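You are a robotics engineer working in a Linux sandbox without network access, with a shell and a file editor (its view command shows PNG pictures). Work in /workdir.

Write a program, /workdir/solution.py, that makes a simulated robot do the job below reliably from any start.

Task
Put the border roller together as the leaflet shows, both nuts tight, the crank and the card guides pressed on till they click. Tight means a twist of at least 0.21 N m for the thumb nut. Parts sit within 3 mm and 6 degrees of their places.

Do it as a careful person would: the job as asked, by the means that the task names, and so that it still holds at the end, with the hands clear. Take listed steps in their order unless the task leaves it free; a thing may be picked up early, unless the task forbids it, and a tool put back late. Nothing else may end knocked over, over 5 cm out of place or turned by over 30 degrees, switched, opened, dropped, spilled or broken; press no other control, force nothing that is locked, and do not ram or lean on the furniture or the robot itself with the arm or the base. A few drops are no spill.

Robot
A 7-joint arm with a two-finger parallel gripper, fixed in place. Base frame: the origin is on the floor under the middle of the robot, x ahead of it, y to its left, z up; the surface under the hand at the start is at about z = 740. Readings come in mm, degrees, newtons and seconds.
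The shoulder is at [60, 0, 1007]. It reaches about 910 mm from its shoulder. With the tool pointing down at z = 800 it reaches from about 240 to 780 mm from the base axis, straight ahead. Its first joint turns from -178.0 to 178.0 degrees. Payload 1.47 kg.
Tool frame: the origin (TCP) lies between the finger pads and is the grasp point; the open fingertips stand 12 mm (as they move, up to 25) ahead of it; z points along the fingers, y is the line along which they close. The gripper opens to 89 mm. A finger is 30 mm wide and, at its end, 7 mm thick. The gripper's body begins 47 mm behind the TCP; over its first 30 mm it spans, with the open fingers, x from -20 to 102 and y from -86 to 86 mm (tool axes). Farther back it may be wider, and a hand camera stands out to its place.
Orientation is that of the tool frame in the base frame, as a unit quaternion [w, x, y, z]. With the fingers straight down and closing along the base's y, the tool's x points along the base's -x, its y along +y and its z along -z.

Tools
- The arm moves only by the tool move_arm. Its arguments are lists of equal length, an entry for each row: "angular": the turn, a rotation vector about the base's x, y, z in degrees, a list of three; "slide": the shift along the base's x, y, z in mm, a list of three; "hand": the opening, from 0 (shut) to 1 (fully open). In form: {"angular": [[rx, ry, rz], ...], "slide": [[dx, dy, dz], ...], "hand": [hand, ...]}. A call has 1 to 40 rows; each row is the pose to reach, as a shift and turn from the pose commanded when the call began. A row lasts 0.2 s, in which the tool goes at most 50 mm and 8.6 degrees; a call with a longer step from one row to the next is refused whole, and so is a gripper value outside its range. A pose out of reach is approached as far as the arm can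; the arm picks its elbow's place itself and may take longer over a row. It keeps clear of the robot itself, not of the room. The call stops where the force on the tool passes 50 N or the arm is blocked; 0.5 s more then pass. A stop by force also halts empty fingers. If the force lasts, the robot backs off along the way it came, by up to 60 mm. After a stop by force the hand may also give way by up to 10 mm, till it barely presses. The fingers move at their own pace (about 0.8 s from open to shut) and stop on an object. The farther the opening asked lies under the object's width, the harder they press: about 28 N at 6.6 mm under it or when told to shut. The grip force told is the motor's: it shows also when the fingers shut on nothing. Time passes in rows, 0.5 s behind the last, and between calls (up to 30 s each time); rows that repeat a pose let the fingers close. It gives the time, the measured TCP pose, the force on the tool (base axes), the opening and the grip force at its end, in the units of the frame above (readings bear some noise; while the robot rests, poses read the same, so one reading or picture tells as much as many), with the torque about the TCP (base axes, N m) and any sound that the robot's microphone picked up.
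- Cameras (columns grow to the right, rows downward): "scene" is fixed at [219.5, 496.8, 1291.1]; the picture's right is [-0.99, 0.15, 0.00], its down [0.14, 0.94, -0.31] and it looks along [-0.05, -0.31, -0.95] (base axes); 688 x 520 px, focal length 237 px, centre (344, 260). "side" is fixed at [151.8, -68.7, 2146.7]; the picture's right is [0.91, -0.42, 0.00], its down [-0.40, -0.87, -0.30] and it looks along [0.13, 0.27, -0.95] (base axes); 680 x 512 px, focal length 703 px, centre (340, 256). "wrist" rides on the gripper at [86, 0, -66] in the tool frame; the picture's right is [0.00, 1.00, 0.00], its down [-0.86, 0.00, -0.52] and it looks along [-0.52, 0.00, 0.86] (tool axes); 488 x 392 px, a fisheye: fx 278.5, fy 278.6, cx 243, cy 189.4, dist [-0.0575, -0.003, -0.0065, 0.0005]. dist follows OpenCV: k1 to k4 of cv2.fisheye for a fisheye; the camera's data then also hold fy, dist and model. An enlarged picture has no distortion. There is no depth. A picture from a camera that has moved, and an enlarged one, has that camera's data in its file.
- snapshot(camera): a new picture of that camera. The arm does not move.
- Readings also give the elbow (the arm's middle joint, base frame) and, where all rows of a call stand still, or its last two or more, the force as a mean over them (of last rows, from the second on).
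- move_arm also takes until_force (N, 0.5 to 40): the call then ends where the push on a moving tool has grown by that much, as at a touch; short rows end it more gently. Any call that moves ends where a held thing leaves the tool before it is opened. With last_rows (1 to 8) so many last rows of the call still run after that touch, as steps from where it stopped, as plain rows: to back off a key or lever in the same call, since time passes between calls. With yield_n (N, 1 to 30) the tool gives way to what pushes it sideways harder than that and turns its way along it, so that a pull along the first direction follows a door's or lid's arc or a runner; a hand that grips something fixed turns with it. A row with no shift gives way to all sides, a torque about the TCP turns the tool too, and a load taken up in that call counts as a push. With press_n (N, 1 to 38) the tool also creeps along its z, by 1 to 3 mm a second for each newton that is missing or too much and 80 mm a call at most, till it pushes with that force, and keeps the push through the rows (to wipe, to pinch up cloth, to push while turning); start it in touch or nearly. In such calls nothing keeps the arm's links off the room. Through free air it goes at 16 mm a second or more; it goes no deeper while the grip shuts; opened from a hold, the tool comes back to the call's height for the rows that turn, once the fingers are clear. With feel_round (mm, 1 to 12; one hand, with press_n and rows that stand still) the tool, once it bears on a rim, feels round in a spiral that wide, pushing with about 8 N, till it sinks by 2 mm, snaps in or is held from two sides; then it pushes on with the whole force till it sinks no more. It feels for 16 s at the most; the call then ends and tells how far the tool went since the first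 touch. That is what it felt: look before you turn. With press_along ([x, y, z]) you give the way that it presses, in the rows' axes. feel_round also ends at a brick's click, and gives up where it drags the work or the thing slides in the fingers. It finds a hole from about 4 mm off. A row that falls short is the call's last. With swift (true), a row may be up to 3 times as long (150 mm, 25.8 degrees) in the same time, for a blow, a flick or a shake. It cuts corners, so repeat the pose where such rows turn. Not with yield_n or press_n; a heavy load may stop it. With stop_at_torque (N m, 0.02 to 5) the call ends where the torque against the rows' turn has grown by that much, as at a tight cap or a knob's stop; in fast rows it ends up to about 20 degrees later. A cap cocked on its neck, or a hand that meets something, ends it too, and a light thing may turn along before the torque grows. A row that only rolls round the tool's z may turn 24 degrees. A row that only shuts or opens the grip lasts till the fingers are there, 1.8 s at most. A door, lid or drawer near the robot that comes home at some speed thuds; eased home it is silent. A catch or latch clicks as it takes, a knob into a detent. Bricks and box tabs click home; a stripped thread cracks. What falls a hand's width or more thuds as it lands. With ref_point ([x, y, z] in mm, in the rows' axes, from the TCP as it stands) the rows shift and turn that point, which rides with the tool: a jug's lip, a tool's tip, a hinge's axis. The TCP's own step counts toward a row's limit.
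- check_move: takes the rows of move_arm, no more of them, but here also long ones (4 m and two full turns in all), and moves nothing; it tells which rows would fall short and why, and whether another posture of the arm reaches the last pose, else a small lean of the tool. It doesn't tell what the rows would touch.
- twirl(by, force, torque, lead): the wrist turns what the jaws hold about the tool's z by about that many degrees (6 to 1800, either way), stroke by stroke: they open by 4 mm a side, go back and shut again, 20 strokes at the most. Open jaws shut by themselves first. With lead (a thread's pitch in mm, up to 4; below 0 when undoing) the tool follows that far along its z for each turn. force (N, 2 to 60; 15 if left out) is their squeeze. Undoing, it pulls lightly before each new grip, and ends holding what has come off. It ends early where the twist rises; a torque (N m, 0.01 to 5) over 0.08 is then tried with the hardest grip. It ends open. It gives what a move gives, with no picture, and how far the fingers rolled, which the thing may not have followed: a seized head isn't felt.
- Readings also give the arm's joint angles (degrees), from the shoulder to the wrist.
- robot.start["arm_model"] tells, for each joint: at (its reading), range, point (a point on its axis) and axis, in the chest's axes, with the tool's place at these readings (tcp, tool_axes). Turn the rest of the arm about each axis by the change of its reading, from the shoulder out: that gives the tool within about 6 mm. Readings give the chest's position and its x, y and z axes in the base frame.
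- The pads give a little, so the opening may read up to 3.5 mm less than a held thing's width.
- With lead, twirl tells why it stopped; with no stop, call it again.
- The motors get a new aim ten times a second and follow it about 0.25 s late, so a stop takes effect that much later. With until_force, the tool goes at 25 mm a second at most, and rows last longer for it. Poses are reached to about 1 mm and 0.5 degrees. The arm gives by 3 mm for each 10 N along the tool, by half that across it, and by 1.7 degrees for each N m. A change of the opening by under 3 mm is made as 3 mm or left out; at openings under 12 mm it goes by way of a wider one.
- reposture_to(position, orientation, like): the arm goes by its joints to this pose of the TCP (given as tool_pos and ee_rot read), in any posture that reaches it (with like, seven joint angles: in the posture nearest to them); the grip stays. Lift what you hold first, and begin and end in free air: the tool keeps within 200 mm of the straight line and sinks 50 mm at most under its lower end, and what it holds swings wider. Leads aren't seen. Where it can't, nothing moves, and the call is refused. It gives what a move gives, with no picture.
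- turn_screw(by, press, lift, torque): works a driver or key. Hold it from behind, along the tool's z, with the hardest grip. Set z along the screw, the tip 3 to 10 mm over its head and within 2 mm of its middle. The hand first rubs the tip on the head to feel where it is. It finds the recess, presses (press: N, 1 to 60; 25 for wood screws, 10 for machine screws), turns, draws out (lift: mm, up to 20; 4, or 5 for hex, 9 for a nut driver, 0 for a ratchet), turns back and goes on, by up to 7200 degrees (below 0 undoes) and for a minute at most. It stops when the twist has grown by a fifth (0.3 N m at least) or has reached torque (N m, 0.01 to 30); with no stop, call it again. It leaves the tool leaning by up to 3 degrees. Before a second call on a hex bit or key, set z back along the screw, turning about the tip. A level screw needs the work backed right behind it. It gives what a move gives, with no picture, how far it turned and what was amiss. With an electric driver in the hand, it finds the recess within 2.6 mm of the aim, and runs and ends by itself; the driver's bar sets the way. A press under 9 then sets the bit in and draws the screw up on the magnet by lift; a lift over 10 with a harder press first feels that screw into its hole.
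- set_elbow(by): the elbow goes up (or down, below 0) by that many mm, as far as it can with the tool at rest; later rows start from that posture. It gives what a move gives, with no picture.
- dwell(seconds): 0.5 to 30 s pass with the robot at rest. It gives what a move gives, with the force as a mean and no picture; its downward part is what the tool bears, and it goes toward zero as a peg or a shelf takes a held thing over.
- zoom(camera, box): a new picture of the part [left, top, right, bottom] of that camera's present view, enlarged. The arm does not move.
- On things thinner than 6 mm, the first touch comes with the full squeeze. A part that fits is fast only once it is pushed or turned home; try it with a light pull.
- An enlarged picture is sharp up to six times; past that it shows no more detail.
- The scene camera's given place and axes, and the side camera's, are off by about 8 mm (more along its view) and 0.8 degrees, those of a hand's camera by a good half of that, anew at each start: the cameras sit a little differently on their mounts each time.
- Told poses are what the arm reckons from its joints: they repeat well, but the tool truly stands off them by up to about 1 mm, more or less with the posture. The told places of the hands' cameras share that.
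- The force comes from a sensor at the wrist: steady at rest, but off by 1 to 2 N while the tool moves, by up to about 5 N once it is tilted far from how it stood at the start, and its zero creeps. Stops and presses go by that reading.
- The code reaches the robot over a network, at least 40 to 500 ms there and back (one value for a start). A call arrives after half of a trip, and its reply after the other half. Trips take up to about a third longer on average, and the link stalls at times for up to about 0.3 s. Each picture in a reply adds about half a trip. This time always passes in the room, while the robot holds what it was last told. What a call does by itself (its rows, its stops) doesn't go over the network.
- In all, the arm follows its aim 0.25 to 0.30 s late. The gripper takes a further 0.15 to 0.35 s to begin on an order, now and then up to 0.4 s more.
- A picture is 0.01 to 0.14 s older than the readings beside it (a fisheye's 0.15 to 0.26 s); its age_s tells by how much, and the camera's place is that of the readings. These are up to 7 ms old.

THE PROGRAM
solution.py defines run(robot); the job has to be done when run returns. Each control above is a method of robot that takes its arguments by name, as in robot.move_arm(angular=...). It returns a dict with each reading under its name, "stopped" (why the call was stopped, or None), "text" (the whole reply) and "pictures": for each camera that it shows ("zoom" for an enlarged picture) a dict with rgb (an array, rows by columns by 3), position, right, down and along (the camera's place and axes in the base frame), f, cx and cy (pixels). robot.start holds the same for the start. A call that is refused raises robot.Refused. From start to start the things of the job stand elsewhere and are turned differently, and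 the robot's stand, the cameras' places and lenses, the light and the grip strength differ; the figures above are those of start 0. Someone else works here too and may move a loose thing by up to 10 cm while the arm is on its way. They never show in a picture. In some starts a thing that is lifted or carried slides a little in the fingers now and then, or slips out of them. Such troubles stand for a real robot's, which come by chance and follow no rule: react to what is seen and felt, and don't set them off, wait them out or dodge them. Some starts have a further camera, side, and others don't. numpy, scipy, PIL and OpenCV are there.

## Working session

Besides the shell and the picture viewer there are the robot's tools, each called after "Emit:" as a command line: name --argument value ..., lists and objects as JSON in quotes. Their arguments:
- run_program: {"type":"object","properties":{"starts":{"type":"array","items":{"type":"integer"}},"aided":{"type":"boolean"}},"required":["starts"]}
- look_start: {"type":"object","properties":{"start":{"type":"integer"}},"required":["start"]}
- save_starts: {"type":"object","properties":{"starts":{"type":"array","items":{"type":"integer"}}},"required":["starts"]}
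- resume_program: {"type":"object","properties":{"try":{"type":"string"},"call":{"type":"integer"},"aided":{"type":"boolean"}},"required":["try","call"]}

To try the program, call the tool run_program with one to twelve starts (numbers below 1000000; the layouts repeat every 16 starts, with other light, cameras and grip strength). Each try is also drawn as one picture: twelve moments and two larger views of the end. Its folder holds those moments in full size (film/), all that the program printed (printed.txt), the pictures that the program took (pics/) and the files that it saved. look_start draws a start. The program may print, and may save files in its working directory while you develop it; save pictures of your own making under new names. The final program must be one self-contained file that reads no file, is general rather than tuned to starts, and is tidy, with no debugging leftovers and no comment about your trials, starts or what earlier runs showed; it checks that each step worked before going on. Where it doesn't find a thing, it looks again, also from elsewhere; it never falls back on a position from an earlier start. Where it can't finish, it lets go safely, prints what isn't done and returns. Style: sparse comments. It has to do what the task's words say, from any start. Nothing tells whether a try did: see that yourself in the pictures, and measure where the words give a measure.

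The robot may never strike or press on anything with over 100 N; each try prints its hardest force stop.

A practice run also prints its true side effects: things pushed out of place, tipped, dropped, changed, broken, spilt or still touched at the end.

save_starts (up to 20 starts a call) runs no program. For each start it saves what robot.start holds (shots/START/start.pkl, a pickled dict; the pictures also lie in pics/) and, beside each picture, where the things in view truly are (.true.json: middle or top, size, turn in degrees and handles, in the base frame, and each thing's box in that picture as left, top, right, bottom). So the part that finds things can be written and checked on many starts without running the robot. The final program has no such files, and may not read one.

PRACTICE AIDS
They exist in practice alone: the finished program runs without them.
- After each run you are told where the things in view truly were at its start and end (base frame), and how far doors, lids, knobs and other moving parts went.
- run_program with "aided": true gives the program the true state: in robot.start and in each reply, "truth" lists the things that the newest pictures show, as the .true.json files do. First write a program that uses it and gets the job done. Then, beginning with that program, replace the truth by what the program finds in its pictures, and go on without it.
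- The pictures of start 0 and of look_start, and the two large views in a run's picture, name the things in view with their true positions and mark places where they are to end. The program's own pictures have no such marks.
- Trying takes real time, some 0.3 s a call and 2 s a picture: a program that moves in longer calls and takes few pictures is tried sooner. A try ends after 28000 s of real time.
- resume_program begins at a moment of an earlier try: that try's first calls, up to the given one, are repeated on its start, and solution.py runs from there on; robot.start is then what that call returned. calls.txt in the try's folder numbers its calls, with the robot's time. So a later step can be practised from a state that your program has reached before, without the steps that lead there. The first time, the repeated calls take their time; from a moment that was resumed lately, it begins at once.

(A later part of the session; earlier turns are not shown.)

```bash
cd /workdir/dev; cat p5_arm.py p6_bench.py
```

```text
# ---------------------------------------------------------------- the arm

DOWN = np.diag([-1.0, 1.0, -1.0])
FULL_WIDTH = 88.7


def turns(axes, radians):
    """Rotation matrices about one axis for many angles."""
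    K = np.cross(np.eye(3), axes)
    s, c = np.sin(radians)[:, None, None], np.cos(radians)[:, None, None]
    return np.eye(3) + s * K + (1 - c) * (K @ K)


class Kinematics:
    def __init__(self, start):
        model = start['arm_model']
        chest = pose(start['chest position'], np.array(start['chest axes'], float).T)
        self.at, self.range = np.array(model['at']), np.array(model['range'])
        self.points, self.axes = apply(chest, model['point']), unit(np.array(model['axis']) @ chest[:3, :3].T)
        self.tool = tool_pose(start)
        self.shoulder = self.points[0]

    def forward(self, q):
        """Tool poses, joint places and joint axes for rows of joint angles."""
        T = np.tile(np.eye(4), (len(q), 1, 1))
        points, axes = np.empty((2, len(q), 7, 3))
        for i in range(7):
            points[:, i] = T[:, :3, :3] @ self.points[i] + T[:, :3, 3]
            axes[:, i] = T[:, :3, :3] @ self.axes[i]
            link = np.tile(np.eye(4), (len(q), 1, 1))
            link[:, :3, :3] = turns(self.axes[i], np.radians(q[:, i] - self.at[i]))
            link[:, :3, 3] = self.points[i] - link[:, :3, :3] @ self.points[i]
            T = T @ link
        return T @ self.tool, points, axes

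    def solve(self, goals, like=None):
        """Elbow-up joint angles for tool poses, and whether each pose is reached."""
        goals = np.asarray(goals)
        if like is None:
            wrist = goals[:, :3, 3] - 200 * goals[:, :3, 2] - self.shoulder
            q = np.tile([0.0, 20, 0, 95, 0, 75, 0], (len(goals), 1))
            q[:, 0] = np.degrees(np.arctan2(wrist[:, 1], wrist[:, 0]))
            D = self.forward(q)[0][:, :3, :3].transpose(0, 2, 1) @ goals[:, :3, :3]
            q[:, 6] = np.degrees(np.arctan2(D[:, 1, 0] - D[:, 0, 1], D[:, 0, 0] + D[:, 1, 1]))
        else:
            q = np.tile(np.asarray(like, float), (len(goals), 1))
        low, high = self.range[:, 0] + 4, self.range[:, 1] - 4
        low[3] = 32
        for k in range(45):
            q = np.clip(q, low, high)
            T, points, axes = self.forward(q)
            spin = Rotation.from_matrix(goals[:, :3, :3] @ T[:, :3, :3].transpose(0, 2, 1)).as_rotvec()
            error = np.c_[(goals[:, :3, 3] - T[:, :3, 3]) / 300, spin]
            J = np.concatenate([np.cross(axes, T[:, None, :3, 3] - points) / 300, axes], 2).transpose(0, 2, 1)
            for _ in range(2):
                inverse = J.transpose(0, 2, 1) @ np.linalg.inv(J @ J.transpose(0, 2, 1) + 2e-3 * np.eye(6))
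                pull = np.zeros_like(q)
                pull[:, 2] = -0.4 * np.radians(q[:, 2]) * (k < 25)
                dq = pull + (inverse @ (error - (J @ pull[..., None])[..., 0])[..., None])[..., 0]
                J = J * ~(((q <= low) & (dq < 0)) | ((q >= high) & (dq > 0)))[:, None]
            q = q + np.degrees(dq) * np.minimum(1, 0.4 / np.abs(dq).max(1, keepdims=True).clip(1e-9))
        return np.clip(q, low, high), np.abs(error).max(1) < 0.003


def tool_pose(reading):
    w, x, y, z = reading['ee_rot']
    return pose(reading['tool_pos'], Rotation.from_quat([x, y, z, w]).as_matrix())


class Mishap(Exception):
    """Something went otherwise than planned; the step is taken up again from a fresh look."""


class Arm:
    def __init__(self, robot):
        self.robot, self.reading, self.kin = robot, robot.start, Kinematics(robot.start)
        self.opening, self.gripped = 1.0, None
        self.lens = View(robot.start['pictures']['wrist'])
        self.camera = inv(self.T) @ self.lens.told
        self.mount = np.r_[self.camera[:3, 3], 0, 0, 0]

    @property
    def T(self):
        return tool_pose(self.reading)

    @property
    def width(self):
        return self.reading['width']

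    @property
    def force(self):
        return np.array(self.reading['contact_force'])

    @property
    def joints(self):
        return np.array(self.reading['joint angles'])

    def call(self, control, **arguments):
        self.reading = getattr(self.robot, control)(**arguments)
        if self.gripped and self.width < self.gripped - min(6, self.gripped / 2):
            self.gripped = None
            raise Mishap('the part slipped out of the fingers')
        return self.reading['stopped']

    def heard(self, sound):
        return sound in self.reading['text'].lower()

    def rows(self, poses, **options):
        T = self.T
        return self.call('move_arm', slide=[(P[:3, 3] - T[:3, 3]).tolist() for P in poses],
                         angular=[rotvec(P[:3, :3] @ T[:3, :3].T).tolist() for P in poses],
                         hand=[self.opening] * len(poses), **options)

    def line(self, goal, pace=30.0, **options):
        """Straight to a pose at `pace` mm a row; returns why it stopped short, if it did."""
        far, turned = apart(self.T, goal)
        n = int(np.clip(np.ceil(max(far / pace, turned / 7)), 1, 38))
        return self.rows([between(self.T, goal, min(i / n, 1)) for i in range(1, n + (1 if options else 3))], **options)

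    def go(self, goal, pace=30.0):
        stopped = self.line(goal, pace)
        if stopped or reach(self.T, goal) > 5:
            raise Mishap(f'the arm did not get there ({stopped})')

    def settle(self, goal):
        """As near to a pose as the motors' steps of 1 mm and half a degree allow."""
        for _ in range(3):
            T = self.T
            shift, turned = goal[:3, 3] - T[:3, 3], rotvec(goal[:3, :3] @ T[:3, :3].T)
            if np.abs(shift).max() < 0.58 and np.abs(turned).max() < 0.33:
                break
            self.go(pose(T[:3, 3] + shift.round(), rot((2 * turned).round() / 2, 1) @ T[:3, :3]))

    def feel(self, shift, force, pace=5.0):
        """Shift the tool until something is touched; returns whether it was."""
        return bool(self.line(shifted(self.T, shift), pace, until_force=force))

    def rise(self, by):
        self.line(shifted(self.T, by * Z), 15)

    def jaws(self, width):
        before, self.gripped, self.opening = self.opening, None, min(1.0, width / FULL_WIDTH)
        if self.opening != before:
            self.rows([self.T] * 2)

    def grip(self, width):
        """Shut the fingers; returns whether they hold something of that width."""
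        self.jaws(0)
        if -4.5 < self.width - width < 1.5:
            self.gripped = self.width
        return self.gripped is not None

    def swing_to(self, goal, q):
        """By the joints, in short stretches so that the path is the one that was checked."""
        start = self.joints
        n = int(np.ceil(max(abs(q[0] - start[0]) / 45, np.abs(q - start).max() / 100, 1)))
        for i in range(1, n + 1):
            like = start + (q - start) * i / n
            P = goal if i == n else self.kin.forward(like[None])[0][0]
            x, y, z, w = Rotation.from_matrix(P[:3, :3]).as_quat()
            try:
                stopped = self.call('reposture_to', position=P[:3, 3].tolist(), orientation=[w, x, y, z], like=like.tolist())
            except self.robot.Refused:
                path = start + (q - start) * np.linspace(i - 1, i, 21)[1:, None] / n
                stopped = self.rows(list(self.kin.forward(path)[0]))
            if stopped:
                raise Mishap(f'the arm was stopped on its way ({stopped})')

    def aim(self, point, distance, yaw, elevation):
        """The tool pose from which the hand camera looks at a point."""
        R = rot(Z, yaw) @ rot(Y, elevation - 90 + angle(self.camera[:3, 2], Z)) @ DOWN
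        return pose(point - R @ (self.mount[:3] + distance * self.camera[:3, 2]), R)

    def view(self, box=None):
        if box is None:
            picture = self.robot.snapshot(camera='wrist')['pictures']['wrist']
        else:
            picture = self.robot.zoom(camera='wrist', box=[round(float(v)) for v in box])['pictures']['zoom']
        view = View(picture, self.T, self.width)
        view.frame = view.mounted(self.mount)
        return view

    def view_of(self, points, margin):
        """An enlarged picture of those points that the hand does not hide."""
        local = apply(inv(self.T @ pose(self.mount[:3], self.camera[:3, :3])), points)
        pixels = self.lens.pixels(local).clip(0, self.lens.size * [1, 0.8])
        half = np.ptp(pixels, axis=0).max() / 2 + margin * self.lens.f[0] / np.linalg.norm(local, axis=1).mean()
        half = round(np.clip(half, 42, 135))
        middle = np.clip((pixels.min(0) + pixels.max(0)) / 2, half, self.lens.size - half).round()
        return self.view([*(middle - half), *(middle + half)])
# ---------------------------------------------------------------- the bench: what lies where, and free ways

class Bench:
    def __init__(self, robot):
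        self.arm = Arm(robot)
        self.floor, self.base, self.leaflet = 740 + MAT, None, None
        self.things, self.clutter, self.mounted, self.charts = [], [], [], []
        self.held = None

    def fixed(self):
        items = [(kind.shape, self.base @ T) for kind, T in self.mounted]
        return items + [(shape, T) for shape, T in ((BASE.shape, self.base), (LEAFLET, self.leaflet)) if T is not None]

    def obstacles(self, but=None, clutter=True):
        things = [(thing.kind.shape, thing.T) for thing in self.things if thing is not but and thing.sure]
        return things + self.fixed() + self.clutter * clutter

    def clear(self, T, width, margin, obstacles, load=None, floor=None):
        """Whether the hand, and what it holds, keeps a margin from the floor and the obstacles."""
        points = apply(T, hand(width).skin)
        if points[:, 2].min() < (self.floor + margin if floor is None else floor):
            return False
        if load is not None:
            points = np.vstack([points, apply(T @ load.T, load.kind.shape.skin)])
        return not touching(points, obstacles, margin)

    def postures(self, poses):
        """Joint angles for tool poses, and how awkward each is (infinite if out of the question)."""
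        kin = self.arm.kin
        q, reached = kin.solve(poses)
        room = np.minimum(q - kin.range[:, 0], kin.range[:, 1] - q).min(1)
        cost = np.abs(q[:, 2]) / 20 + np.maximum(0, 30 - room) / 6 + np.maximum(0, -15 - q[:, 1]) / 6
        cost += np.maximum(0, 50 - q[:, 3]) / 6
        for i, joints in enumerate(kin.forward(q)[1]):
            links = np.vstack([np.linspace(joints[3], joints[5], 8), np.linspace(joints[5], apply(poses[i], -200 * Z), 3)])
            if not reached[i] or room[i] < 7 or links[:, 2].min() < self.floor + 90 or not self.roomy(links):
                cost[i] = np.inf
        return q, cost

    def easiest(self, poses, lifts, allowed, extra=0.0):
        """Of tool poses, the one of least cost that is reachable and allowed at all these heights over it."""
        if not len(poses):
            return None, np.inf
        lifted = [[shifted(T, lift * Z) for lift in lifts] for T in poses]
        cost = self.postures([T for row in lifted for T in (row[0], row[-1])])[1].reshape(-1, 2).max(1) + extra
        for i in np.argsort(cost):
            if np.isfinite(cost[i]) and all(allowed(T) for T in lifted[i]):
                return poses[i], cost[i]
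        return None, np.inf

    def roomy(self, links):
        if self.leaflet is None:
            return True
        local = apply(inv(self.leaflet), links)
        return np.abs(local[:, 0]).max() < 500 and not LEAFLET.touches(local, 65)

    def travel(self, goal, opening=None):
        """To a tool pose by a way that is clear of all that is known."""
        arm, obstacles = self.arm, self.obstacles()
        if opening is not None:
            arm.jaws(opening)
        width, start = arm.width, arm.T

        def free(path, margin):
            return all(self.clear(P, width, margin, obstacles, self.held) for P in path)

        def straight(A, B):
            far, turned = apart(A, B)
            n = int(max(far / 12, turned / 4)) + 1
            return free([between(A, B, i / n) for i in range(1, n)], 2)

        def via(T, height, radius):
            out = (T[:3, 3] - arm.kin.shoulder) * [1, 1, 0]
            inward = np.clip(np.linalg.norm(out), 300, radius) - np.linalg.norm(out)
            return shifted(T, unit(out) * inward + Z * max(0, self.floor + height - T[2, 3]))

        q, cost = self.postures([goal])
        if not np.isfinite(cost[0]):
            raise Mishap('a pose is out of reach')
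        if np.abs(q[0] - arm.joints).max() < 25 and straight(start, goal):
            return arm.go(goal)
        for height, radius in ((0, 900), (110, 700), (160, 680), (160, 560), (220, 500), (300, 440)):
            A, B = (via(T, height, radius) if height else T for T in (start, goal))
            ((qa,), reached), ((qb,), cost) = arm.kin.solve([A], arm.joints), self.postures([B])
            if not (np.isfinite(cost[0]) and (reached[0] or not height) and straight(start, A) and straight(B, goal)):
                continue
            n = int(np.abs((qb - qa) * [3, 3, 2, 2, 1, 1, 1]).max() / 8) + 2
            if free(arm.kin.forward(np.linspace(qa, qb, n))[0], 15):
                if reach(A, start) > 1:
                    arm.go(A)
                arm.swing_to(B, qb)
                return arm.go(goal)
        raise Mishap('there is no free way')

    def vantage(self, point, distance, yaw, elevation):
        """The reachable pose nearest to the one asked for from which the camera looks at a point."""
        options = list(product((0, 30, -30, 60, -60, 100, -100, 140, -140, 180), (0, 15, -15, 30, -30), (0, 80)))
        options = [o for o in options if 35 <= elevation + o[1] <= 110]
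        poses = [self.arm.aim(point, distance + d, yaw + y, elevation + e) for y, e, d in options]
        T, _ = self.easiest(poses, (0,), lambda T: self.clear(T, FULL_WIDTH, 18, self.obstacles()),
                            [abs(y) / 30 + abs(e) / 10 + d / 25 for y, e, d in options])
        if T is None:
            raise Mishap('a place cannot be looked at')
        return T

    def bearing(self, point):
        return heading(point - self.arm.kin.shoulder)

    def overlook(self, point, distance=400):
        self.travel(self.vantage(point, distance, self.bearing(point) + 180, 95))

    def find_base(self):
        """Look down on the bench, first where the fixed camera shows purple, until the base is seen."""
        arm = self.arm
        scene = View(arm.robot.start['pictures']['scene'])
        h, s, v = cv2.split(cv2.cvtColor(cv2.GaussianBlur(scene.rgb, (0, 0), 1).astype(np.float32), cv2.COLOR_RGB2HSV))
        purple = np.argwhere((h > 258) & (h < 330) & (s > 0.25) & (v > 25))[:, ::-1]
        first = self.bearing(np.median(scene.onto(purple, self.floor), axis=0) if len(purple) > 50 else arm.T[:3, 3])
        for aside in (0, 25, -25, 55, -55):
            point = np.r_[arm.kin.shoulder[:2], self.floor] + rot(Z, first + aside) @ [490, 0, 0]
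            self.overlook(point)
            chart = Chart(arm.view(), self.floor)
            bases = [base for base in chart.find(BASE) if base.merit > 0.4]
            if self.leaflet is None:
                self.leaflet = chart.find_leaflet(arm.kin.shoulder, first + aside)
            if bases and self.leaflet is not None:
                self.base = max(bases, key=lambda base: base.merit).T
                return chart.view
        raise Mishap('the base is not to be seen')

    def calibrate(self):
        """Find the base, then measure it and the camera's mounting from all round."""
        arm, views, first = self.arm, [], self.find_base()
        for yaw, elevation in ((180, 90), (110, 52), (40, 70), (250, 52), (320, 75), (200, 60)):
            middle = apply(self.base, 35 * Z)
            self.travel(self.vantage(middle, 270, self.bearing(middle) + yaw, elevation))
            views.append(arm.view_of(apply(self.base, BASE.shape.vertices), 12))
        fits = [fit([view], BASE.shape, self.base, (10, 10, 6, 1, 1, 3), 12) for view in views]
        good = [(view, T) for view, (T, share) in zip(views, fits) if share > 0.45]
        if len(good) < 4:
            raise Mishap('the base was not seen well')
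        arm.mount, self.base, _ = calibrate(*zip(*good), arm.mount)
        floor = self.touch_deck() - DECK
        mount, T, error = calibrate(*zip(*good), arm.mount, floor)
        if error > 0.45:
            raise Mishap('the views of the base do not agree')
        for view in (first, *views):
            view.frame = view.mounted(mount)
        leaflet = Chart(first, floor).find_leaflet(arm.kin.shoulder, heading(self.leaflet[:, 1]))
        self.leaflet = self.leaflet if leaflet is None else leaflet
        T = max((fit(views, BASE.shape, T @ turn(Z, yaw), (1, 1, 1, 0.2, 0.2, 0.5), 1.5) for yaw in (0, 180)),
                key=lambda f: f[1])[0]
        arm.mount, self.floor, self.base = mount, floor, pose([*T[:2, 3], floor], rot(Z, heading(T[:, 0])))

    def touch_deck(self):
        """The height of the base's top, felt with the shut fingers."""
        arm, frame = self.arm, pose(self.base[:3, 3], rot(Z, heading(self.base[:, 0])))
        poses = [frame @ grip_pose((0, i * 62, DECK + 8), j * X, -Z, 0, 0) for i in SIDES for j in SIDES]
        above, _ = self.easiest(poses, (0, 60, 110), lambda T: self.clear(T, 0, 4, self.obstacles()))
        if above is None:
            raise Mishap('the base is out of reach')
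        self.travel(shifted(above, 110 * Z))
        arm.jaws(0)
        arm.go(shifted(above, 5 * Z))
        if not arm.feel(-21 * Z, 2, 1.5):
            raise Mishap('the base was not felt')
        height = arm.T[2, 3] - finger_reach(0)
        arm.rise(110)
        arm.jaws(FULL_WIDTH)
        return height

    def survey(self, attempt=0):
        """Look over the whole bench and list the loose parts."""
        arm, found, self.charts = self.arm, [], []
        arm.jaws(FULL_WIDTH)
        rounds = ([(-270, -250), (-270, -40), (0, -90), (270, -40), (270, -250), (0, -290)],
                  [(440, -280), (420, 0), (140, -60), (140, -260), (-140, -260), (-140, -60), (-420, 0), (-440, -280)])
        for place in rounds[attempt % 2]:
            self.overlook(apply(self.leaflet, [*place, 0]), 380 - 25 * (attempt % 3))
            self.charts.append(Chart(arm.view([118, 50, 368, 300]), self.floor, self.fixed()))
        self.things, self.clutter = [], []
        for chart in self.charts:
            found += self.detect(chart)
            self.note_clutter(chart)
        self.take_stock(found)

    def wanted(self, kind):
        return KIT[kind] - sum(mounted is kind for mounted, _ in self.mounted)

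    def detect(self, chart, kinds=KIT):
        return [thing for kind in kinds if self.wanted(kind) for thing in chart.find(kind)]

    def take_stock(self, found):
        """Add the best of overlapping finds to the list of things."""
        for thing in sorted(found, key=lambda thing: -thing.merit):
            others = [(other.kind.shape, other.T) for other in self.things]
            core = (thing.middle + 3 * apply(thing.T, thing.kind.shape.skin)) / 4
            if not touching(core, others, 0):
                thing.sure = sum(other.kind is thing.kind for other in self.things) < self.wanted(thing.kind)
                self.things.append(thing)

    def note_clutter(self, chart):
        """Wooden things are obstacles as high as the roller cradle."""
        if not chart.masks:
            return
        wood = cv2.morphologyEx(cv2.morphologyEx(chart.masks['wood'], cv2.MORPH_OPEN, disc(2)), cv2.MORPH_CLOSE, disc(8))
        for contour in cv2.findContours(wood, cv2.RETR_EXTERNAL, cv2.CHAIN_APPROX_SIMPLE)[0]:
            frame = cv2.minAreaRect(contour)
            if 20 < min(frame[1]) and max(frame[1]) < 170 and cv2.contourArea(contour) > 900:
                corners = chart.place(cv2.boxPoints(frame))
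                height = 28 if min(frame[1]) > 60 else 15
                self.clutter.append((Shape([np.vstack([corners - 10 * Z, corners + (height - 10) * Z])]), np.eye(4)))


def touching(points, obstacles, margin):
    for shape, T in obstacles:
        near = points[((points - apply(T, shape.middle)) ** 2).sum(1) < (shape.radius + margin) ** 2]
        if len(near) and shape.touches(apply(inv(T), near), margin):
            return True
    return False
```

```bash
cd /workdir/dev; cat p7_hand.py p8_job.py
```

```text
# ---------------------------------------------------------------- taking parts and laying them down

@dataclass
class Grasp:
    """A tool pose to grip at, and where the tool then goes: over the base or to a spot on the mat."""
    tool: np.ndarray
    width: float
    opening: float
    to: np.ndarray
    final: bool


class Handler(Bench):
    def refit(self, thing, views):
        """Bring a thing's pose up to close views; it lies flat unless they show otherwise."""
        kind, screens = thing.kind, self.obstacles(thing, clutter=False)
        T, share = fit(views, kind.shape, thing.T, (4, 4, 3, 8, 8, 8), 4, screens)
        if share < 0.72:
            for axis, tilt in product((X, Y), (-24, 24)):
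                start = about(thing.middle, rot(thing.T[:3, :3] @ axis, tilt)) @ thing.T
                other = fit(views, kind.shape, start, (4, 4, 3, 12, 12, 8), 4, screens)
                T, share = max((T, share), (other[0], other[1] - 0.05), key=lambda f: f[1])
        rest, twin, tilt = kind.rest_of(T)
        if tilt < 8:
            flat = about(kind.middle(T), swing(twin[:3, :3] @ kind.rests[rest][2], Z)) @ T
            on_mat = abs(kind.bottom(flat) - self.floor) < 3
            if on_mat:
                ray = kind.middle(flat) - views[-1].frame[:3, 3]
                flat = shifted(flat, ray * (self.floor - kind.bottom(flat)) / ray[2])
            flat, flat_share = fit(views, kind.shape, flat, (2, 2, 0.02 if on_mat else 2, 0.01, 0.01, 3), 2, screens)
            if flat_share > share - (0.15 if tilt < 3.5 else 0.04):
                T, share = flat, flat_share
        return T, share

    def look_at(self, thing, margin):
        return self.arm.view_of(apply(thing.T, thing.kind.shape.vertices), margin)

    def examine(self, thing, yaw):
        """Look at a thing from near by; returns the view if it is still about there."""
        kind = thing.kind
        self.arm.jaws(FULL_WIDTH)
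        self.travel(self.vantage(thing.middle, 170 + kind.shape.radius / 2, yaw, 62))
        view = self.look_at(thing, 40)
        rivals = [thing] + [other for other in Chart(view, self.floor, self.fixed()).find(kind)
                            if np.linalg.norm(other.middle - thing.middle) < kind.shape.radius + 8]
        self.things.remove(thing)
        fits = [self.refit(rival, [view]) for rival in rivals]
        T, share = max(fits, key=lambda f: f[1] - 0.04 * bool(kind.rest_of(f[0])[0]))
        log('examine', kind.name, [round(f[1], 2) for f in fits], kind.rest_of(T)[::2], kind.middle(T))
        if share < (0.45 if len(rivals) > 1 else 0.6):
            return None
        thing.T, thing.merit, thing.sure = T, max(thing.merit, share), True
        self.things.append(thing)
        return view

    def openings(self, width):
        return [min(width + gap, FULL_WIDTH) for gap in (14, 7)]

    def can_take(self, thing, opening, clutter=True):
        """A test of whether the open hand fits round a thing."""
        obstacles = self.obstacles(thing, clutter and thing.kind not in (PLAIN, DOTTED))
        floor = max(min(self.floor, max(thing.kind.bottom(thing.T), self.floor - MAT)) + 0.5, thing.felt)
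        return lambda T: self.clear(T, opening, 1.5, obstacles, floor=floor - 3) and self.clear(
            T, opening, 0.5, [(thing.kind.shape, thing.T)], floor=floor)

    def final_grasp(self, thing, places):
        """The grip with which a thing can go straight to its place, if there is one."""
        kind = thing.kind
        if kind.rest_of(thing.T)[0] > (kind is CRANK):
            return None
        for k in (0, 1):
            options = []
            for i, (grip, width) in enumerate(kind.grips):
                opening = self.openings(width)[k]
                if places[i][0] is not None:
                    poses = [T @ grip for T in kind.variants(thing.T) if (T @ grip)[2, 2] < -0.3]
                    tool, cost = self.easiest(poses, (0, 15, 35), self.can_take(thing, opening))
                    if tool is not None:
                        options.append((cost + places[i][1], Grasp(tool, width, opening, places[i][0], True)))
            if options:
                return min(options, key=lambda option: option[0])[1]
        return None

    def passing_grips(self, thing, rest):
        """Grips (in the thing's axes) that clear the floor both as it lies and in another rest, best first."""
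        kind, options = thing.kind, []
        ups = np.array([thing.T[2, :3], kind.rests[rest][2]])
        floors = np.array([max(kind.bottom(thing.T), min(self.floor, kind.middle(thing.T)[2] - 2), thing.felt)
                           - thing.T[2, 3], (kind.shape.vertices @ ups[1]).min()])
        round_on_top = kind.spin is not None and abs(ups[0] @ kind.spin) > 0.9 and abs(ups[1] @ kind.spin) > 0.9
        for closing, width, points in kind.faces:
            if abs(ups[0] @ closing) > 0.45 or abs(ups[1] @ closing) > 0.2:
                continue
            down = -unit(ups[0] - closing * (ups[0] @ closing))
            for side, lean in product(SIDES, range(-65, 66, 5)):
                approach = rot(closing, lean) @ down
                R = np.column_stack([np.cross(side * closing, approach), side * closing, approach])
                tilts = np.degrees(np.arctan2(ups @ R[:, 0], -ups @ approach))
                if tilts.min() < -33 or tilts.max() > 66:
                    continue
                best = (0, None)
                for depth, aside in product(range(-2, 13), range(-14, 15, 2)):
                    tip = points.mean(0) + depth * approach - aside * R[:, 0]
                    if (ups @ tip - 15 * np.abs(ups @ R[:, 0]) - floors).min() > 1.2:
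                        local = (points - tip) @ R
                        worth = np.mean((np.abs(local[:, 0]) < 14.5) & (local[:, 2] < -0.5)) - abs(aside) / 200
                        best = max(best, (worth, (depth, aside)), key=lambda b: b[0])
                if best[0] > 0.2:
                    grip = grip_pose(points.mean(0), side * closing, approach, width, *best[1])
                    if not kind.shape.touches(apply(grip, hand(width + 2).skin), 0):
                        cost = np.abs(tilts).sum() / 25 + max(0, -tilts.min() - 20) / 8 + 3 * max(0, 0.7 - best[0])
                        options += [(cost, turn(Z, spin) @ grip, width) for spin in range(0, 360, 30 if round_on_top else 360)]
        return sorted(options, key=lambda option: option[0])

    def free_spots(self, radius, but):
        """Bare places on the mat, the handiest first."""
        spots = apply(self.leaflet, [(x, y, 0) for x in range(-320, 321, 20) for y in range(-380, -20, 20)])
        seen, obstacles = np.zeros(len(spots), bool), self.obstacles(but)
        for chart in self.charts:
            room = cv2.distanceTransform(cv2.morphologyEx(chart.masks['mat'], cv2.MORPH_CLOSE, disc(2)), cv2.DIST_L2, 3)
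            cells = chart.cells(spots).round().astype(int)
            inside = ((cells > radius) & (cells < np.array(room.shape[::-1]) - radius)).all(1)
            seen[inside] |= room[cells[inside, 1], cells[inside, 0]] > radius
        spots = spots[seen]
        spots = spots[np.argsort(np.abs(np.linalg.norm((spots - self.arm.kin.shoulder)[:, :2], axis=1) - 500))]
        chosen = []
        for spot in spots:
            around = np.vstack([ring(r, 6, n=24) for r in np.linspace(3, radius, 6)]) + spot
            if all(np.linalg.norm(spot - other) > 45 for other in chosen) and not touching(around, obstacles, 4):
                chosen.append(spot)
        return chosen

    def passing_grasp(self, thing, places):
        """A grip for laying a thing down where and how it can be taken better."""
        kind = thing.kind
        now, T, _ = kind.rest_of(thing.T)
        spots = self.free_spots(kind.shape.radius + 10, thing) or self.free_spots(kind.shape.radius, thing)
        for rest, clutter, k in product(range(max(1, min(now, 2))), (True, False), (0, 1)):
            for twin in kind.twins[:1 + bool(rest)]:
                turned = Thing(kind, T @ twin)
                turned.felt = thing.felt
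                grips = self.passing_grips(turned, rest)
                cost = self.postures([turned.T @ grip for _, grip, _ in grips])[1] if grips else []
                tried = 0
                for i in np.argsort([c + g[0] for c, g in zip(cost, grips)]):
                    _, grip, width = grips[i]
                    tool, opening = turned.T @ grip, self.openings(width)[k]
                    if np.isfinite(cost[i]) and tried < 4 and self.easiest(
                            [tool], (0, 15, 35), self.can_take(thing, opening, clutter))[0] is not None:
                        tried += 1
                        to = self.spot_for(thing, rest, grip, opening, spots, places)
                        if to is not None:
                            return Grasp(tool, width, opening, to, False)
        raise Mishap(f'the {kind.name} cannot be gripped where it lies')

    def spot_for(self, thing, rest, grip, opening, spots, places):
        """The tool pose for laying a thing down so that its next grip is possible."""
        kind, obstacles, was = thing.kind, self.obstacles(thing), (thing.T, thing.felt)
        laid = [kind.lying(rest, yaw, spot) for spot in spots[:14] for yaw in range(0, 360, 30)]
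        if not laid:
            return None
        cost = self.postures([T @ grip for T in laid])[1] + np.arange(len(laid)) // 12 * 0.15
        if kind is GUIDES and not rest:
            cost += self.postures([T @ kind.grips[0][0] for T in laid])[1]
        try:
            for i in np.argsort(cost)[:min(40, np.isfinite(cost).sum())]:
                thing.T, thing.felt = laid[i], -np.inf
                if all(self.clear(shifted(laid[i] @ grip, lift * Z), opening, 4, obstacles, floor=self.floor - 3)
                       for lift in (0, 30)) and (self.passing_room(thing) if rest else self.final_grasp(thing, places)):
                    return laid[i] @ grip
        finally:
            thing.T, thing.felt = was
        return None

    def passing_room(self, thing):
        grips = self.passing_grips(thing, 0)[:12]
        return any(self.easiest([thing.T @ grip], (0, 35), self.can_take(thing, self.openings(width)[0]))[0] is not None
                   for _, grip, width in grips)

    def next_thing(self, kind):
        for attempt in range(4):
            things = [thing for thing in self.things if thing.kind is kind]
            if things:
                return min(things, key=lambda thing: (thing.failures, not thing.sure, -thing.merit))
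            self.survey(attempt)
        raise Mishap(f'no {kind.name} is to be seen')

    def look_round(self, point):
        """Take stock afresh of the things about a place."""
        self.arm.jaws(FULL_WIDTH)
        self.overlook(np.r_[point[:2], self.floor], 330)
        chart = Chart(self.arm.view([118, 50, 368, 300]), self.floor, self.fixed())
        for thing in list(self.things):
            if chart.holds(thing):
                self.things.remove(thing)
        self.take_stock(self.detect(chart))

    def fetch(self, kind, places):
        """Take a part of this kind with a grip that it can be mounted with; returns that grasp."""
        arm = self.arm
        for _ in range(10):
            thing = self.next_thing(kind)
            grasp = self.final_grasp(thing, places)
            upright = grasp and grasp.tool[2, 2] < -0.8
            first = self.examine(thing, heading(-grasp.tool[:, 0]) if upright else self.bearing(thing.middle) + 180)
            if first is None:
                self.look_round(thing.middle)
                continue
            thing.failures += 1
            grasp = self.final_grasp(thing, places) or self.passing_grasp(thing, places)
            if not self.take(thing, grasp, first):
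                continue
            if grasp.final:
                return grasp
            self.lay_down(grasp.to, grasp.opening)
        raise Mishap(f'the {kind.name} could not be taken')

    def take(self, thing, grasp, first):
        arm, kind = self.arm, thing.kind
        self.travel(shifted(grasp.tool, 35 * Z), grasp.opening)
        second = self.look_at(thing, 10)
        T, share = fit([second], kind.shape, thing.T, LYING, 4, self.obstacles(thing, clutter=False))
        if share < 0.45 or reach(T, thing.T) > 5:
            log('moved?', share, offset(thing.T, T))
            arm.rise(40)
            return False
        T, share = self.refit(thing, [first, second])
        log('take', grasp.final, 'lean %.0f' % angle(grasp.tool[:3, 2], -Z), round(share, 2), offset(thing.T, T), kind.middle(T))
        note(kind, [first, second], T, 'mat')
        if kind.spin is not None:
            T = pose(T[:3, 3], swing(thing.T[:3, :3] @ kind.spin, T[:3, :3] @ kind.spin) @ thing.T[:3, :3])
        tool, thing.T = T @ inv(thing.T) @ grasp.tool, T
        arm.settle(shifted(tool, 35 * Z))
        if arm.feel(-35 * Z, 4):
            short = arm.T[2, 3] - tool[2, 3]
            log('touched', short)
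            if short > 1.5:
                thing.felt = min(apply(arm.T, hand(grasp.width).skin)[:, 2].min() + 1, self.floor + 1)
                arm.rise(60)
                return False
            tool = shifted(arm.T, 0.7 * Z)
        arm.settle(tool)
        if not arm.grip(grasp.width):
            log('no grip', arm.width)
            arm.jaws(grasp.opening)
            arm.rise(60)
            return False
        self.things.remove(thing)
        self.held = Thing(kind, inv(arm.T) @ T)
        self.held.T = shifted(self.held.T, -(inv(arm.T) @ tool)[1, 3] * Y)
        log('gripped', arm.width, offset(arm.T, tool))
        arm.go(shifted(arm.T, 36 * Z), 8)
        return True

    def check_held(self):
        """Measure how the part sits in the fingers."""
        held, arm = self.held, self.arm
        shape, T = held.kind.shape, arm.T @ held.T
        view = arm.view_of(apply(T, shape.vertices), 10)
        axes = pose(apply(T, shape.middle), arm.T[:3, :3])
        steady, steady_share = fit([view], shape, T, (1.5, 1, 0.1, 0.1, 0.1, 0.5), 3, axes=axes)
        found, share = fit([view], shape, steady, (3, 1, 3, 1, 6, 1), 3, axes=axes)
        if share < 0.65:
            for shift, tilt in product((0, 5 * X, -5 * X, 5 * Z), (0, -12, 12)):
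                moved = axes @ pose(shift + 0 * X, rot(Y, tilt))
                found, share = max((found, share), fit([view], shape, moved @ inv(axes) @ T, (4, 1, 4, 1, 8, 1), 4, axes=moved),
                                   key=lambda f: f[1])
        log('held', round(steady_share, 2), offset(axes, steady @ inv(T) @ axes), round(share, 2), offset(axes, found @ inv(T) @ axes))
        note(held.kind, [view], steady, 'held')
        if share < steady_share + 0.2:
            found, share = steady, steady_share
        if share > 0.35:
            held.T = inv(arm.T) @ found

    def lay_down(self, tool, opening):
        arm = self.arm
        laid = tool @ self.held.T
        self.travel(shifted(tool, 45 * Z))
        self.check_held()
        tool = shifted(tool, (self.floor - self.held.kind.bottom(tool @ self.held.T)) * Z)
        arm.go(shifted(tool, 12 * Z))
        arm.feel(-15 * Z, 2, 2.5)
        log('laid', arm.T[2, 3] - tool[2, 3])
        self.things.append(Thing(self.held.kind, laid, 1.0))
        self.let_go(opening)

    def let_go(self, opening):
        self.held = None
        self.arm.jaws(opening)
        self.arm.rise(45)
# ---------------------------------------------------------------- the job

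@dataclass
class Step:
    """A part, its pose on the base, and how far from that pose it first meets anything."""
    kind: Kind
    place: np.ndarray
    entry: float
    proud: float = 0.0

    @property
    def way(self):
        return X if self.kind is CRANK else Z

    def poses(self):
        """The poses, all as good as each other, in which the fingers let go of the part."""
        T = shifted(self.place, self.proud * self.way)
        return [T, T @ turn(X, 180)] if self.kind is CRANK else self.kind.variants(T)


def on_posts(kind, x, y, z):
    return Step(kind, pose((x, y, z)), POST_TOP - z)


UPPER, LID = DECK + BLOCK, DECK + 2 * BLOCK
STEPS = [
    *(on_posts(BLOCKS, i * POST_X, 0, DECK) for i in SIDES),
    Step(PLAIN, pose((0, 0, DECK + NOTCH + 5)), 12),
    *(Step(kind, pose((0, j * 54, DECK - SLOT_DEPTH)), SLOT_DEPTH) for kind, j in ((FEED, -1), (EXIT, 1))),
    *(Step(GUIDES, pose((x, -54, DECK - SLOT_DEPTH + TABLE)), 3, 3) for x, _ in GUIDE_HOLES),
    *(on_posts(BLOCKS, i * POST_X, 0, UPPER) for i in SIDES),
    Step(DOTTED, pose((0, 0, UPPER + NOTCH + 5)), 12),
    *(on_posts(PADS, i * POST_X, 0, LID) for i in SIDES),
    on_posts(TOP, 0, 0, LID + PAD),
    *(on_posts(NUTS, i * POST_X, i * POST_Y, LID + PAD + BRIDGE) for i in SIDES),
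    Step(CRANK, pose((65, 0, UPPER + NOTCH + 5)), 16)]


class Job(Handler):
    def places(self, step):
        """For each grip of the part, the easiest tool pose (on the base) that mounts it, and its cost."""
        obstacles, found = self.obstacles(), []
        for grip, width in step.kind.grips:
            poses = [self.base @ T @ grip for T in step.poses() if (T @ grip)[2, 2] < 0]
            tool, cost = self.easiest(poses, (0, 15, step.entry + 8, step.entry + 30),
                                      lambda T: self.clear(T, width + 7, 0.3, obstacles))
            found.append((None if tool is None else inv(self.base) @ tool, cost))
        return found

    def screens(self):
        items = [(kind.shape, self.base @ T) for kind, T in self.mounted]
        return items + ([(self.held.kind.shape, self.arm.T @ self.held.T)] if self.held else [])

    def check_base(self):
        """Measure the base from where the arm stands."""
        view = self.arm.view_of(apply(self.base, BASE.shape.vertices), 5)
        T, share = fit([view], BASE.shape, self.base, (2, 2, 0.1, 0.03, 0.03, 1), 3, self.screens())
        log('base', round(share, 2), offset(self.base, T))
        note(BASE, [view], T, 'base')
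        if share < 0.4:
            raise Mishap('the base is not where it was')
        self.base = pose([*T[:2, 3], self.floor], rot(Z, heading(T[:, 0])))

    def play(self, kind):
        """How a mounted part stands off its place, as a shift on the base."""
        place = next(T for mounted, T in self.mounted if mounted is kind)
        T = self.base @ place
        near = rect(86, 44, TABLE) if kind is FEED else along_x(rod(13, 40, 81))
        view = self.arm.view_of(apply(T, near), 5)
        screens = [s for s in self.screens() if s[0] is not kind.shape] + [(BASE.shape, self.base)]
        found, share = fit([view], kind.shape, T, (1.5, 1.5, 0.3, 0.1, 0.1, 0.7), 2.5, screens)
        log('play', round(share, 2), offset(T, found))
        note(kind, [view], found, 'play')
        return inv(self.base) @ found @ inv(place) if share > 0.4 else np.eye(4)

    def line_up(self, step, goal):
        """Hold the part just short of its place; returns the tool pose that seats it."""
        way = self.base[:3, :3] @ step.way
        for _ in range(3):
            self.check_held()
            self.check_base()
            play = self.play(FEED) if step.kind is GUIDES else self.play(DOTTED) if step.kind is CRANK else np.eye(4)
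            goal = self.nearest(step, goal)
            tool = self.base @ play @ goal @ inv(self.held.T)
            hover = shifted(tool, (step.entry + 6) * way)
            far, turned = apart(self.arm.T, hover)
            self.arm.settle(hover)
            if far < 4 and turned < 3:
                break
        return tool, way

    def nearest(self, step, goal):
        """The goal, with a round part spun as it is held."""
        spin = step.kind.spin
        if spin is None:
            return goal
        R = (inv(self.base) @ self.arm.T @ self.held.T)[:3, :3]
        return pose(goal[:3, 3], swing(R @ spin, goal[:3, :3] @ spin) @ R)

    def seat(self, step, goal):
        arm = self.arm
        for attempt in range(4):
            tool, way = self.line_up(step, goal)

            def short():
                return (arm.T[:3, 3] - tool[:3, 3]) @ way

            log('hover', offset(tool, shifted(arm.T, -short() * way)))
            touched = arm.feel(-(short() + (0 if step.proud else 3)) * way, 12)
            log('seat', touched, round(short(), 2), arm.force, arm.reading['text'][:0])
            if step.kind in (NUTS, CRANK):
                return tool
            if short() > 1.5:
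                arm.rows([arm.T] * 3, press_n=10, feel_round=2.5, press_along=(-way).tolist())
                log('felt', round(short(), 2), arm.reading['text'][:300])
                if 1.5 < short() < step.entry - 3:
                    arm.feel(-(short() + 3) * way, 12)
            if short() < 1.5:
                return tool
            arm.go(shifted(tool, (step.entry + 6) * way), 8)
        raise Mishap(f'the {step.kind.name} does not go into its place')

    def press_guide(self, step):
        arm = self.arm
        top = apply(self.base @ step.place, 16 * Z)
        poses = [grip_pose(top, rot(Z, a) @ X, -Z, 0, 0) for a in range(0, 360, 15)]
        tool, _ = self.easiest(poses, (5, 40), lambda T: self.clear(T, 0, 4, self.obstacles()))
        self.travel(shifted(tool, 40 * Z), 0)
        arm.settle(shifted(tool, 12 * Z))
        for force in (10, 20, 32):
            arm.feel((tool[2, 3] - 10 - arm.T[2, 3]) * Z, force, 2.5)
            log('press', arm.T[2, 3] - tool[2, 3], arm.reading['text'][:400], list(arm.reading))
        arm.rise(45)

    def tighten(self, step):
        arm = self.arm
        arm.gripped = None
        for _ in range(5):
            z = arm.T[2, 3]
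            arm.call('twirl', by=1800, force=20, torque=0.3, lead=1.25)
            log('twirl', arm.T[2, 3] - z, arm.reading['text'][:700], list(arm.reading))
            if arm.reading['stopped']:
                break
        arm.opening = 0.5

    def push_crank(self, tool):
        arm, way = self.arm, self.base[:3, 0]
        for force in (5, 10, 20):
            arm.feel(-((arm.T[:3, 3] - tool[:3, 3]) @ way + 6) * way, force, 2.5)
            log('push', (arm.T[:3, 3] - tool[:3, 3]) @ way, arm.reading['text'][:400])
            self.check_base()

    def mount(self, step):
        arm, kind = self.arm, step.kind
        grasp = self.fetch(kind, self.places(step))
        goal = min(step.poses(), key=lambda T: apart(T, grasp.to @ self.held.T)[1])
        over = shifted(grasp.to, (step.entry + 8) * step.way)
        self.travel(self.base @ shifted(over, 40 * Z * (kind is CRANK)))
        if kind is CRANK:
            arm.go(self.base @ over, 10)
        tool = self.seat(step, goal)
        if kind is NUTS:
            self.tighten(step)
        if kind is CRANK:
            self.push_crank(tool)
        self.let_go(grasp.width + 7)
        if kind is GUIDES:
            self.press_guide(step)
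        self.mounted.append((kind, step.place))
```

```bash
cd /workdir/dev; cat dbg.py t_2.py off.py mk.sh /tmp/e.py /tmp/e2.py; ls ../runs
```

```text
import pickle,time as _t,traceback,os
np.set_printoptions(suppress=True,linewidth=170,precision=2)
class Spy:
    def __init__(s,robot): s.r=robot; s.start=robot.start; s.Refused=robot.Refused; s.n=0; s.truth=robot.start.get('truth',[]); s.pics=0
    def __getattr__(s,name):
        f=getattr(s.r,name)
        def g(**a):
            s.n+=1
            try: r=f(**a)
            except s.Refused as e:
                print('   REFUSED',s.n,name,str(e)[:200]); raise
            if r.get('truth'): s.truth=r['truth']
            if r.get('stopped') and 'until_force' not in a: print('   stop',s.n,name,r['stopped'][:160])
            return r
        return g
VIEWS=[]
_view=Arm.view
def view(self,box=None):
    v=_view(self,box); VIEWS.append((self.robot.n,v.rgb,v.f,v.c,v.dist,v.frame,v.told,v.tool,self.width)); v.n=self.robot.n; return v
Arm.view=view
def dump(extra=None): pickle.dump((VIEWS,extra),open('views.pkl','wb'))
SPY=[None]
def log(*a): print('  ',SPY[0].n,*[round(float(x),2) if isinstance(x,(float,np.floating)) else x for x in a])
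def truth(name,near):
    c=[x for x in SPY[0].truth if x['name']==name]
    return min(c,key=lambda x:np.linalg.norm(np.array(x['centre'])-near)) if c else None
def save_state(j,i):
    pickle.dump(dict(mount=j.arm.mount,camera=j.arm.camera,floor=j.floor,base=j.base,leaflet=j.leaflet,things=[(t.kind.name,t.T,t.merit,t.sure) for t in j.things],clutter=[c.solids for c,_ in j.clutter],mounted=[(k.name,T) for k,T in j.mounted],charts=[(c.view.n) for c in j.charts],call=SPY[0].n),open(f'state{i}.pkl','wb'))
NOTES=[]
def note(kind,views,T,tag): NOTES.append((kind.name,[v.n for v in views],T,tag))
def dump(extra=None): pickle.dump((VIEWS,extra),open('views.pkl','wb')); pickle.dump(NOTES,open('notes.pkl','wb'))
def load_state(j,path):
    s=pickle.load(open(path,'rb')); K={k.name:k for k in KIT}
    j.arm.mount,j.arm.camera,j.floor,j.base,j.leaflet=[s[k] for k in ('mount','camera','floor','base','leaflet')]
    j.things=[]
    for n,T,m,sure in s['things']: t=Thing(K[n],T,m); t.sure=sure; j.things.append(t)
    j.clutter=[(Shape(c),np.eye(4)) for c in s['clutter']]; j.mounted=[(K[n],T) for n,T in s['mounted']]
    for n,rgb,f,c,dist,frame,told,tool,w in s['chartviews']:
        v=View(dict(rgb=rgb,f=f[0],fy=f[1],cx=c[0],cy=c[1],position=told[:3,3],right=told[:3,0],down=told[:3,1],along=told[:3,2]),tool,w)
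        v.c,v.dist,v.frame,v.n=c,dist,frame,-n-1; j.charts.append(Chart(v,j.floor,j.fixed())); VIEWS.append((v.n,rgb,f,c,dist,frame,told,tool,w))
    j.arm.opening=s['opening']
def save_state(j,i):
    ns=[c.view.n for c in j.charts]
    pickle.dump(dict(mount=j.arm.mount,camera=j.arm.camera,floor=j.floor,base=j.base,leaflet=j.leaflet,things=[(t.kind.name,t.T,t.merit,t.sure) for t in j.things],clutter=[c.solids for c,_ in j.clutter],mounted=[(k.name,T) for k,T in j.mounted],chartviews=[v for v in VIEWS if v[0] in ns],opening=j.arm.opening,call=SPY[0].n),open(f'state{i}.pkl','wb'))
RESUME=None
def run(robot):
    robot=SPY[0]=Spy(robot); j=Job(robot); t=_t.process_time(); first=0
    try:
        if RESUME:
            load_state(j,f'/workdir/runs/{RESUME[0]}/state{RESUME[1]}.pkl'); first=RESUME[1]
        else:
            j.calibrate(); print('cal',j.arm.mount,j.base[:3,3],heading(j.base[:,0]),robot.n,_t.process_time()-t)
            j.survey(); print('survey',robot.n,_t.process_time()-t)
            print(' | '.join(k.name[:5]+':'+''.join(' %.2f/%d'%(th.merit,k.rest_of(th.T)[0]) for th in j.things if th.kind is k) for k in KIT))
        for i,step in list(enumerate(STEPS))[first:]:
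            print('STEP',i,step.kind.name,robot.n,'%.0f'%(_t.process_time()-t)); save_state(j,i)
            j.mount(step)
    except Exception: traceback.print_exc()
    dump((j.base,j.leaflet,j.floor,robot.start.get('truth')))
import pickle,sys,time,glob,json
src=''.join(open(f).read()+'\n\n' for f in sorted(glob.glob('/workdir/dev/p[0-9]_*.py')))
open('/tmp/sol_off.py','w').write(src); sys.path.insert(0,'/tmp')
from sol_off import *
np.set_printoptions(suppress=True,linewidth=170,precision=2)
def load(r):
    return {k:View(p,pose(p['tp'],p['tR']),p.get('w',88.7)) for k,p in pickle.load(open(f'/workdir/runs/{r}/shots.pkl','rb')).items()}
def overlay(v,items,g=.7,screens=()):
    im=(255*(v.rgb[...,::-1]/255.)**g).astype(np.uint8).copy()
    for sh,T in items:
        e=Edges(v,sh,T,1,screens)
        if e.count:
            for q in v.project(apply(T,e.points)): cv2.circle(im,(int(q[0]*16),int(q[1]*16)),10,(0,255,0),-1,cv2.LINE_AA,4)
    return im
def P(x,y,yaw,z=746): return pose([x,y,z],rot(Z,yaw))
M0=np.array([86,0,-65.5,0,0,0.])
def views(r):
    V,extra=pickle.load(open(f'/workdir/runs/{r}/views.pkl','rb')); out={}
    for n,rgb,f,c,dist,frame,told,tool,w in V:
        v=View(dict(rgb=rgb,f=f[0],fy=f[1],cx=c[0],cy=c[1],position=told[:3,3],right=told[:3,0],down=told[:3,1],along=told[:3,2]),tool,w)
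        v.c,v.dist,v.frame=c,dist,frame; out[n]=v
    return out,extra
def sheet(ims,cols=4,size=488):
    ims=[cv2.resize(i,None,fx=size/max(i.shape[:2]),fy=size/max(i.shape[:2]),interpolation=cv2.INTER_AREA) for i in ims]
    ims=[np.pad(i,((0,size-i.shape[0]),(0,size-i.shape[1]),(0,0))) for i in ims]
    while len(ims)%cols: ims.append(ims[0]*0)
    cv2.imwrite('/tmp/m.png',np.vstack([np.hstack(ims[i:i+cols]) for i in range(0,len(ims),cols)]))
def label(im,t): cv2.putText(im,str(t),(4,22),0,.7,(0,255,255),2); return im
#!/bin/bash
# mk.sh parts... -> solution.py
cd /workdir/dev; python3 - "$@" <<'P'
import sys
open('/workdir/solution.py','w').write('\n\n\n'.join(open(f).read().strip('\n') for f in sys.argv[1:])+'\n')
P
import sys; sys.path.insert(0,'/workdir/dev')
from off import *
V,ex=views(sys.argv[1])
sheet([label(overlay(V[int(n)],[(BASE.shape,ex[0])] if 0 else []),n) for n in sys.argv[2:]],4,488)
import sys; sys.path.insert(0,'/workdir/dev')
from off import *
V,ex=views(sys.argv[1]); ims=[]
for n in map(int,sys.argv[2:]):
    c=Chart(V[n],ex[2],[(BASE.shape,ex[0]),(LEAFLET,ex[1])]); th=[t for k in KIT for t in c.find(k)]
    print(n,[(t.kind.name[:5],round(t.merit,2)) for t in th])
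    im=np.zeros_like(c.rgb,dtype=np.uint8)
    for k,col in dict(mat=(90,90,90),wood=(40,80,130),purple=(200,0,200),red=(0,0,255),teal=(200,200,0),yellow=(0,255,255),white=(255,255,255),black=(255,0,0),dotted=(0,255,0)).items(): im[c.masks[k]>0]=col
    ims+=[label(overlay(V[n],[(t.kind.shape,t.T) for t in th]),n),V[n].sample(im,c.cells(V[n].onto(np.dstack(np.meshgrid(np.arange(488),np.arange(488))),c.height)))]
sheet(ims,4,420)
002_start1
003_start0
004_start0
005_start0
006_start0
007_start0
008_start1
008_start10
008_start12
008_start13
008_start15
008_start2
008_start4
008_start6
009_start0
009_start13
009_start15
010_start0
011_start0
012_start0
013_start0
```

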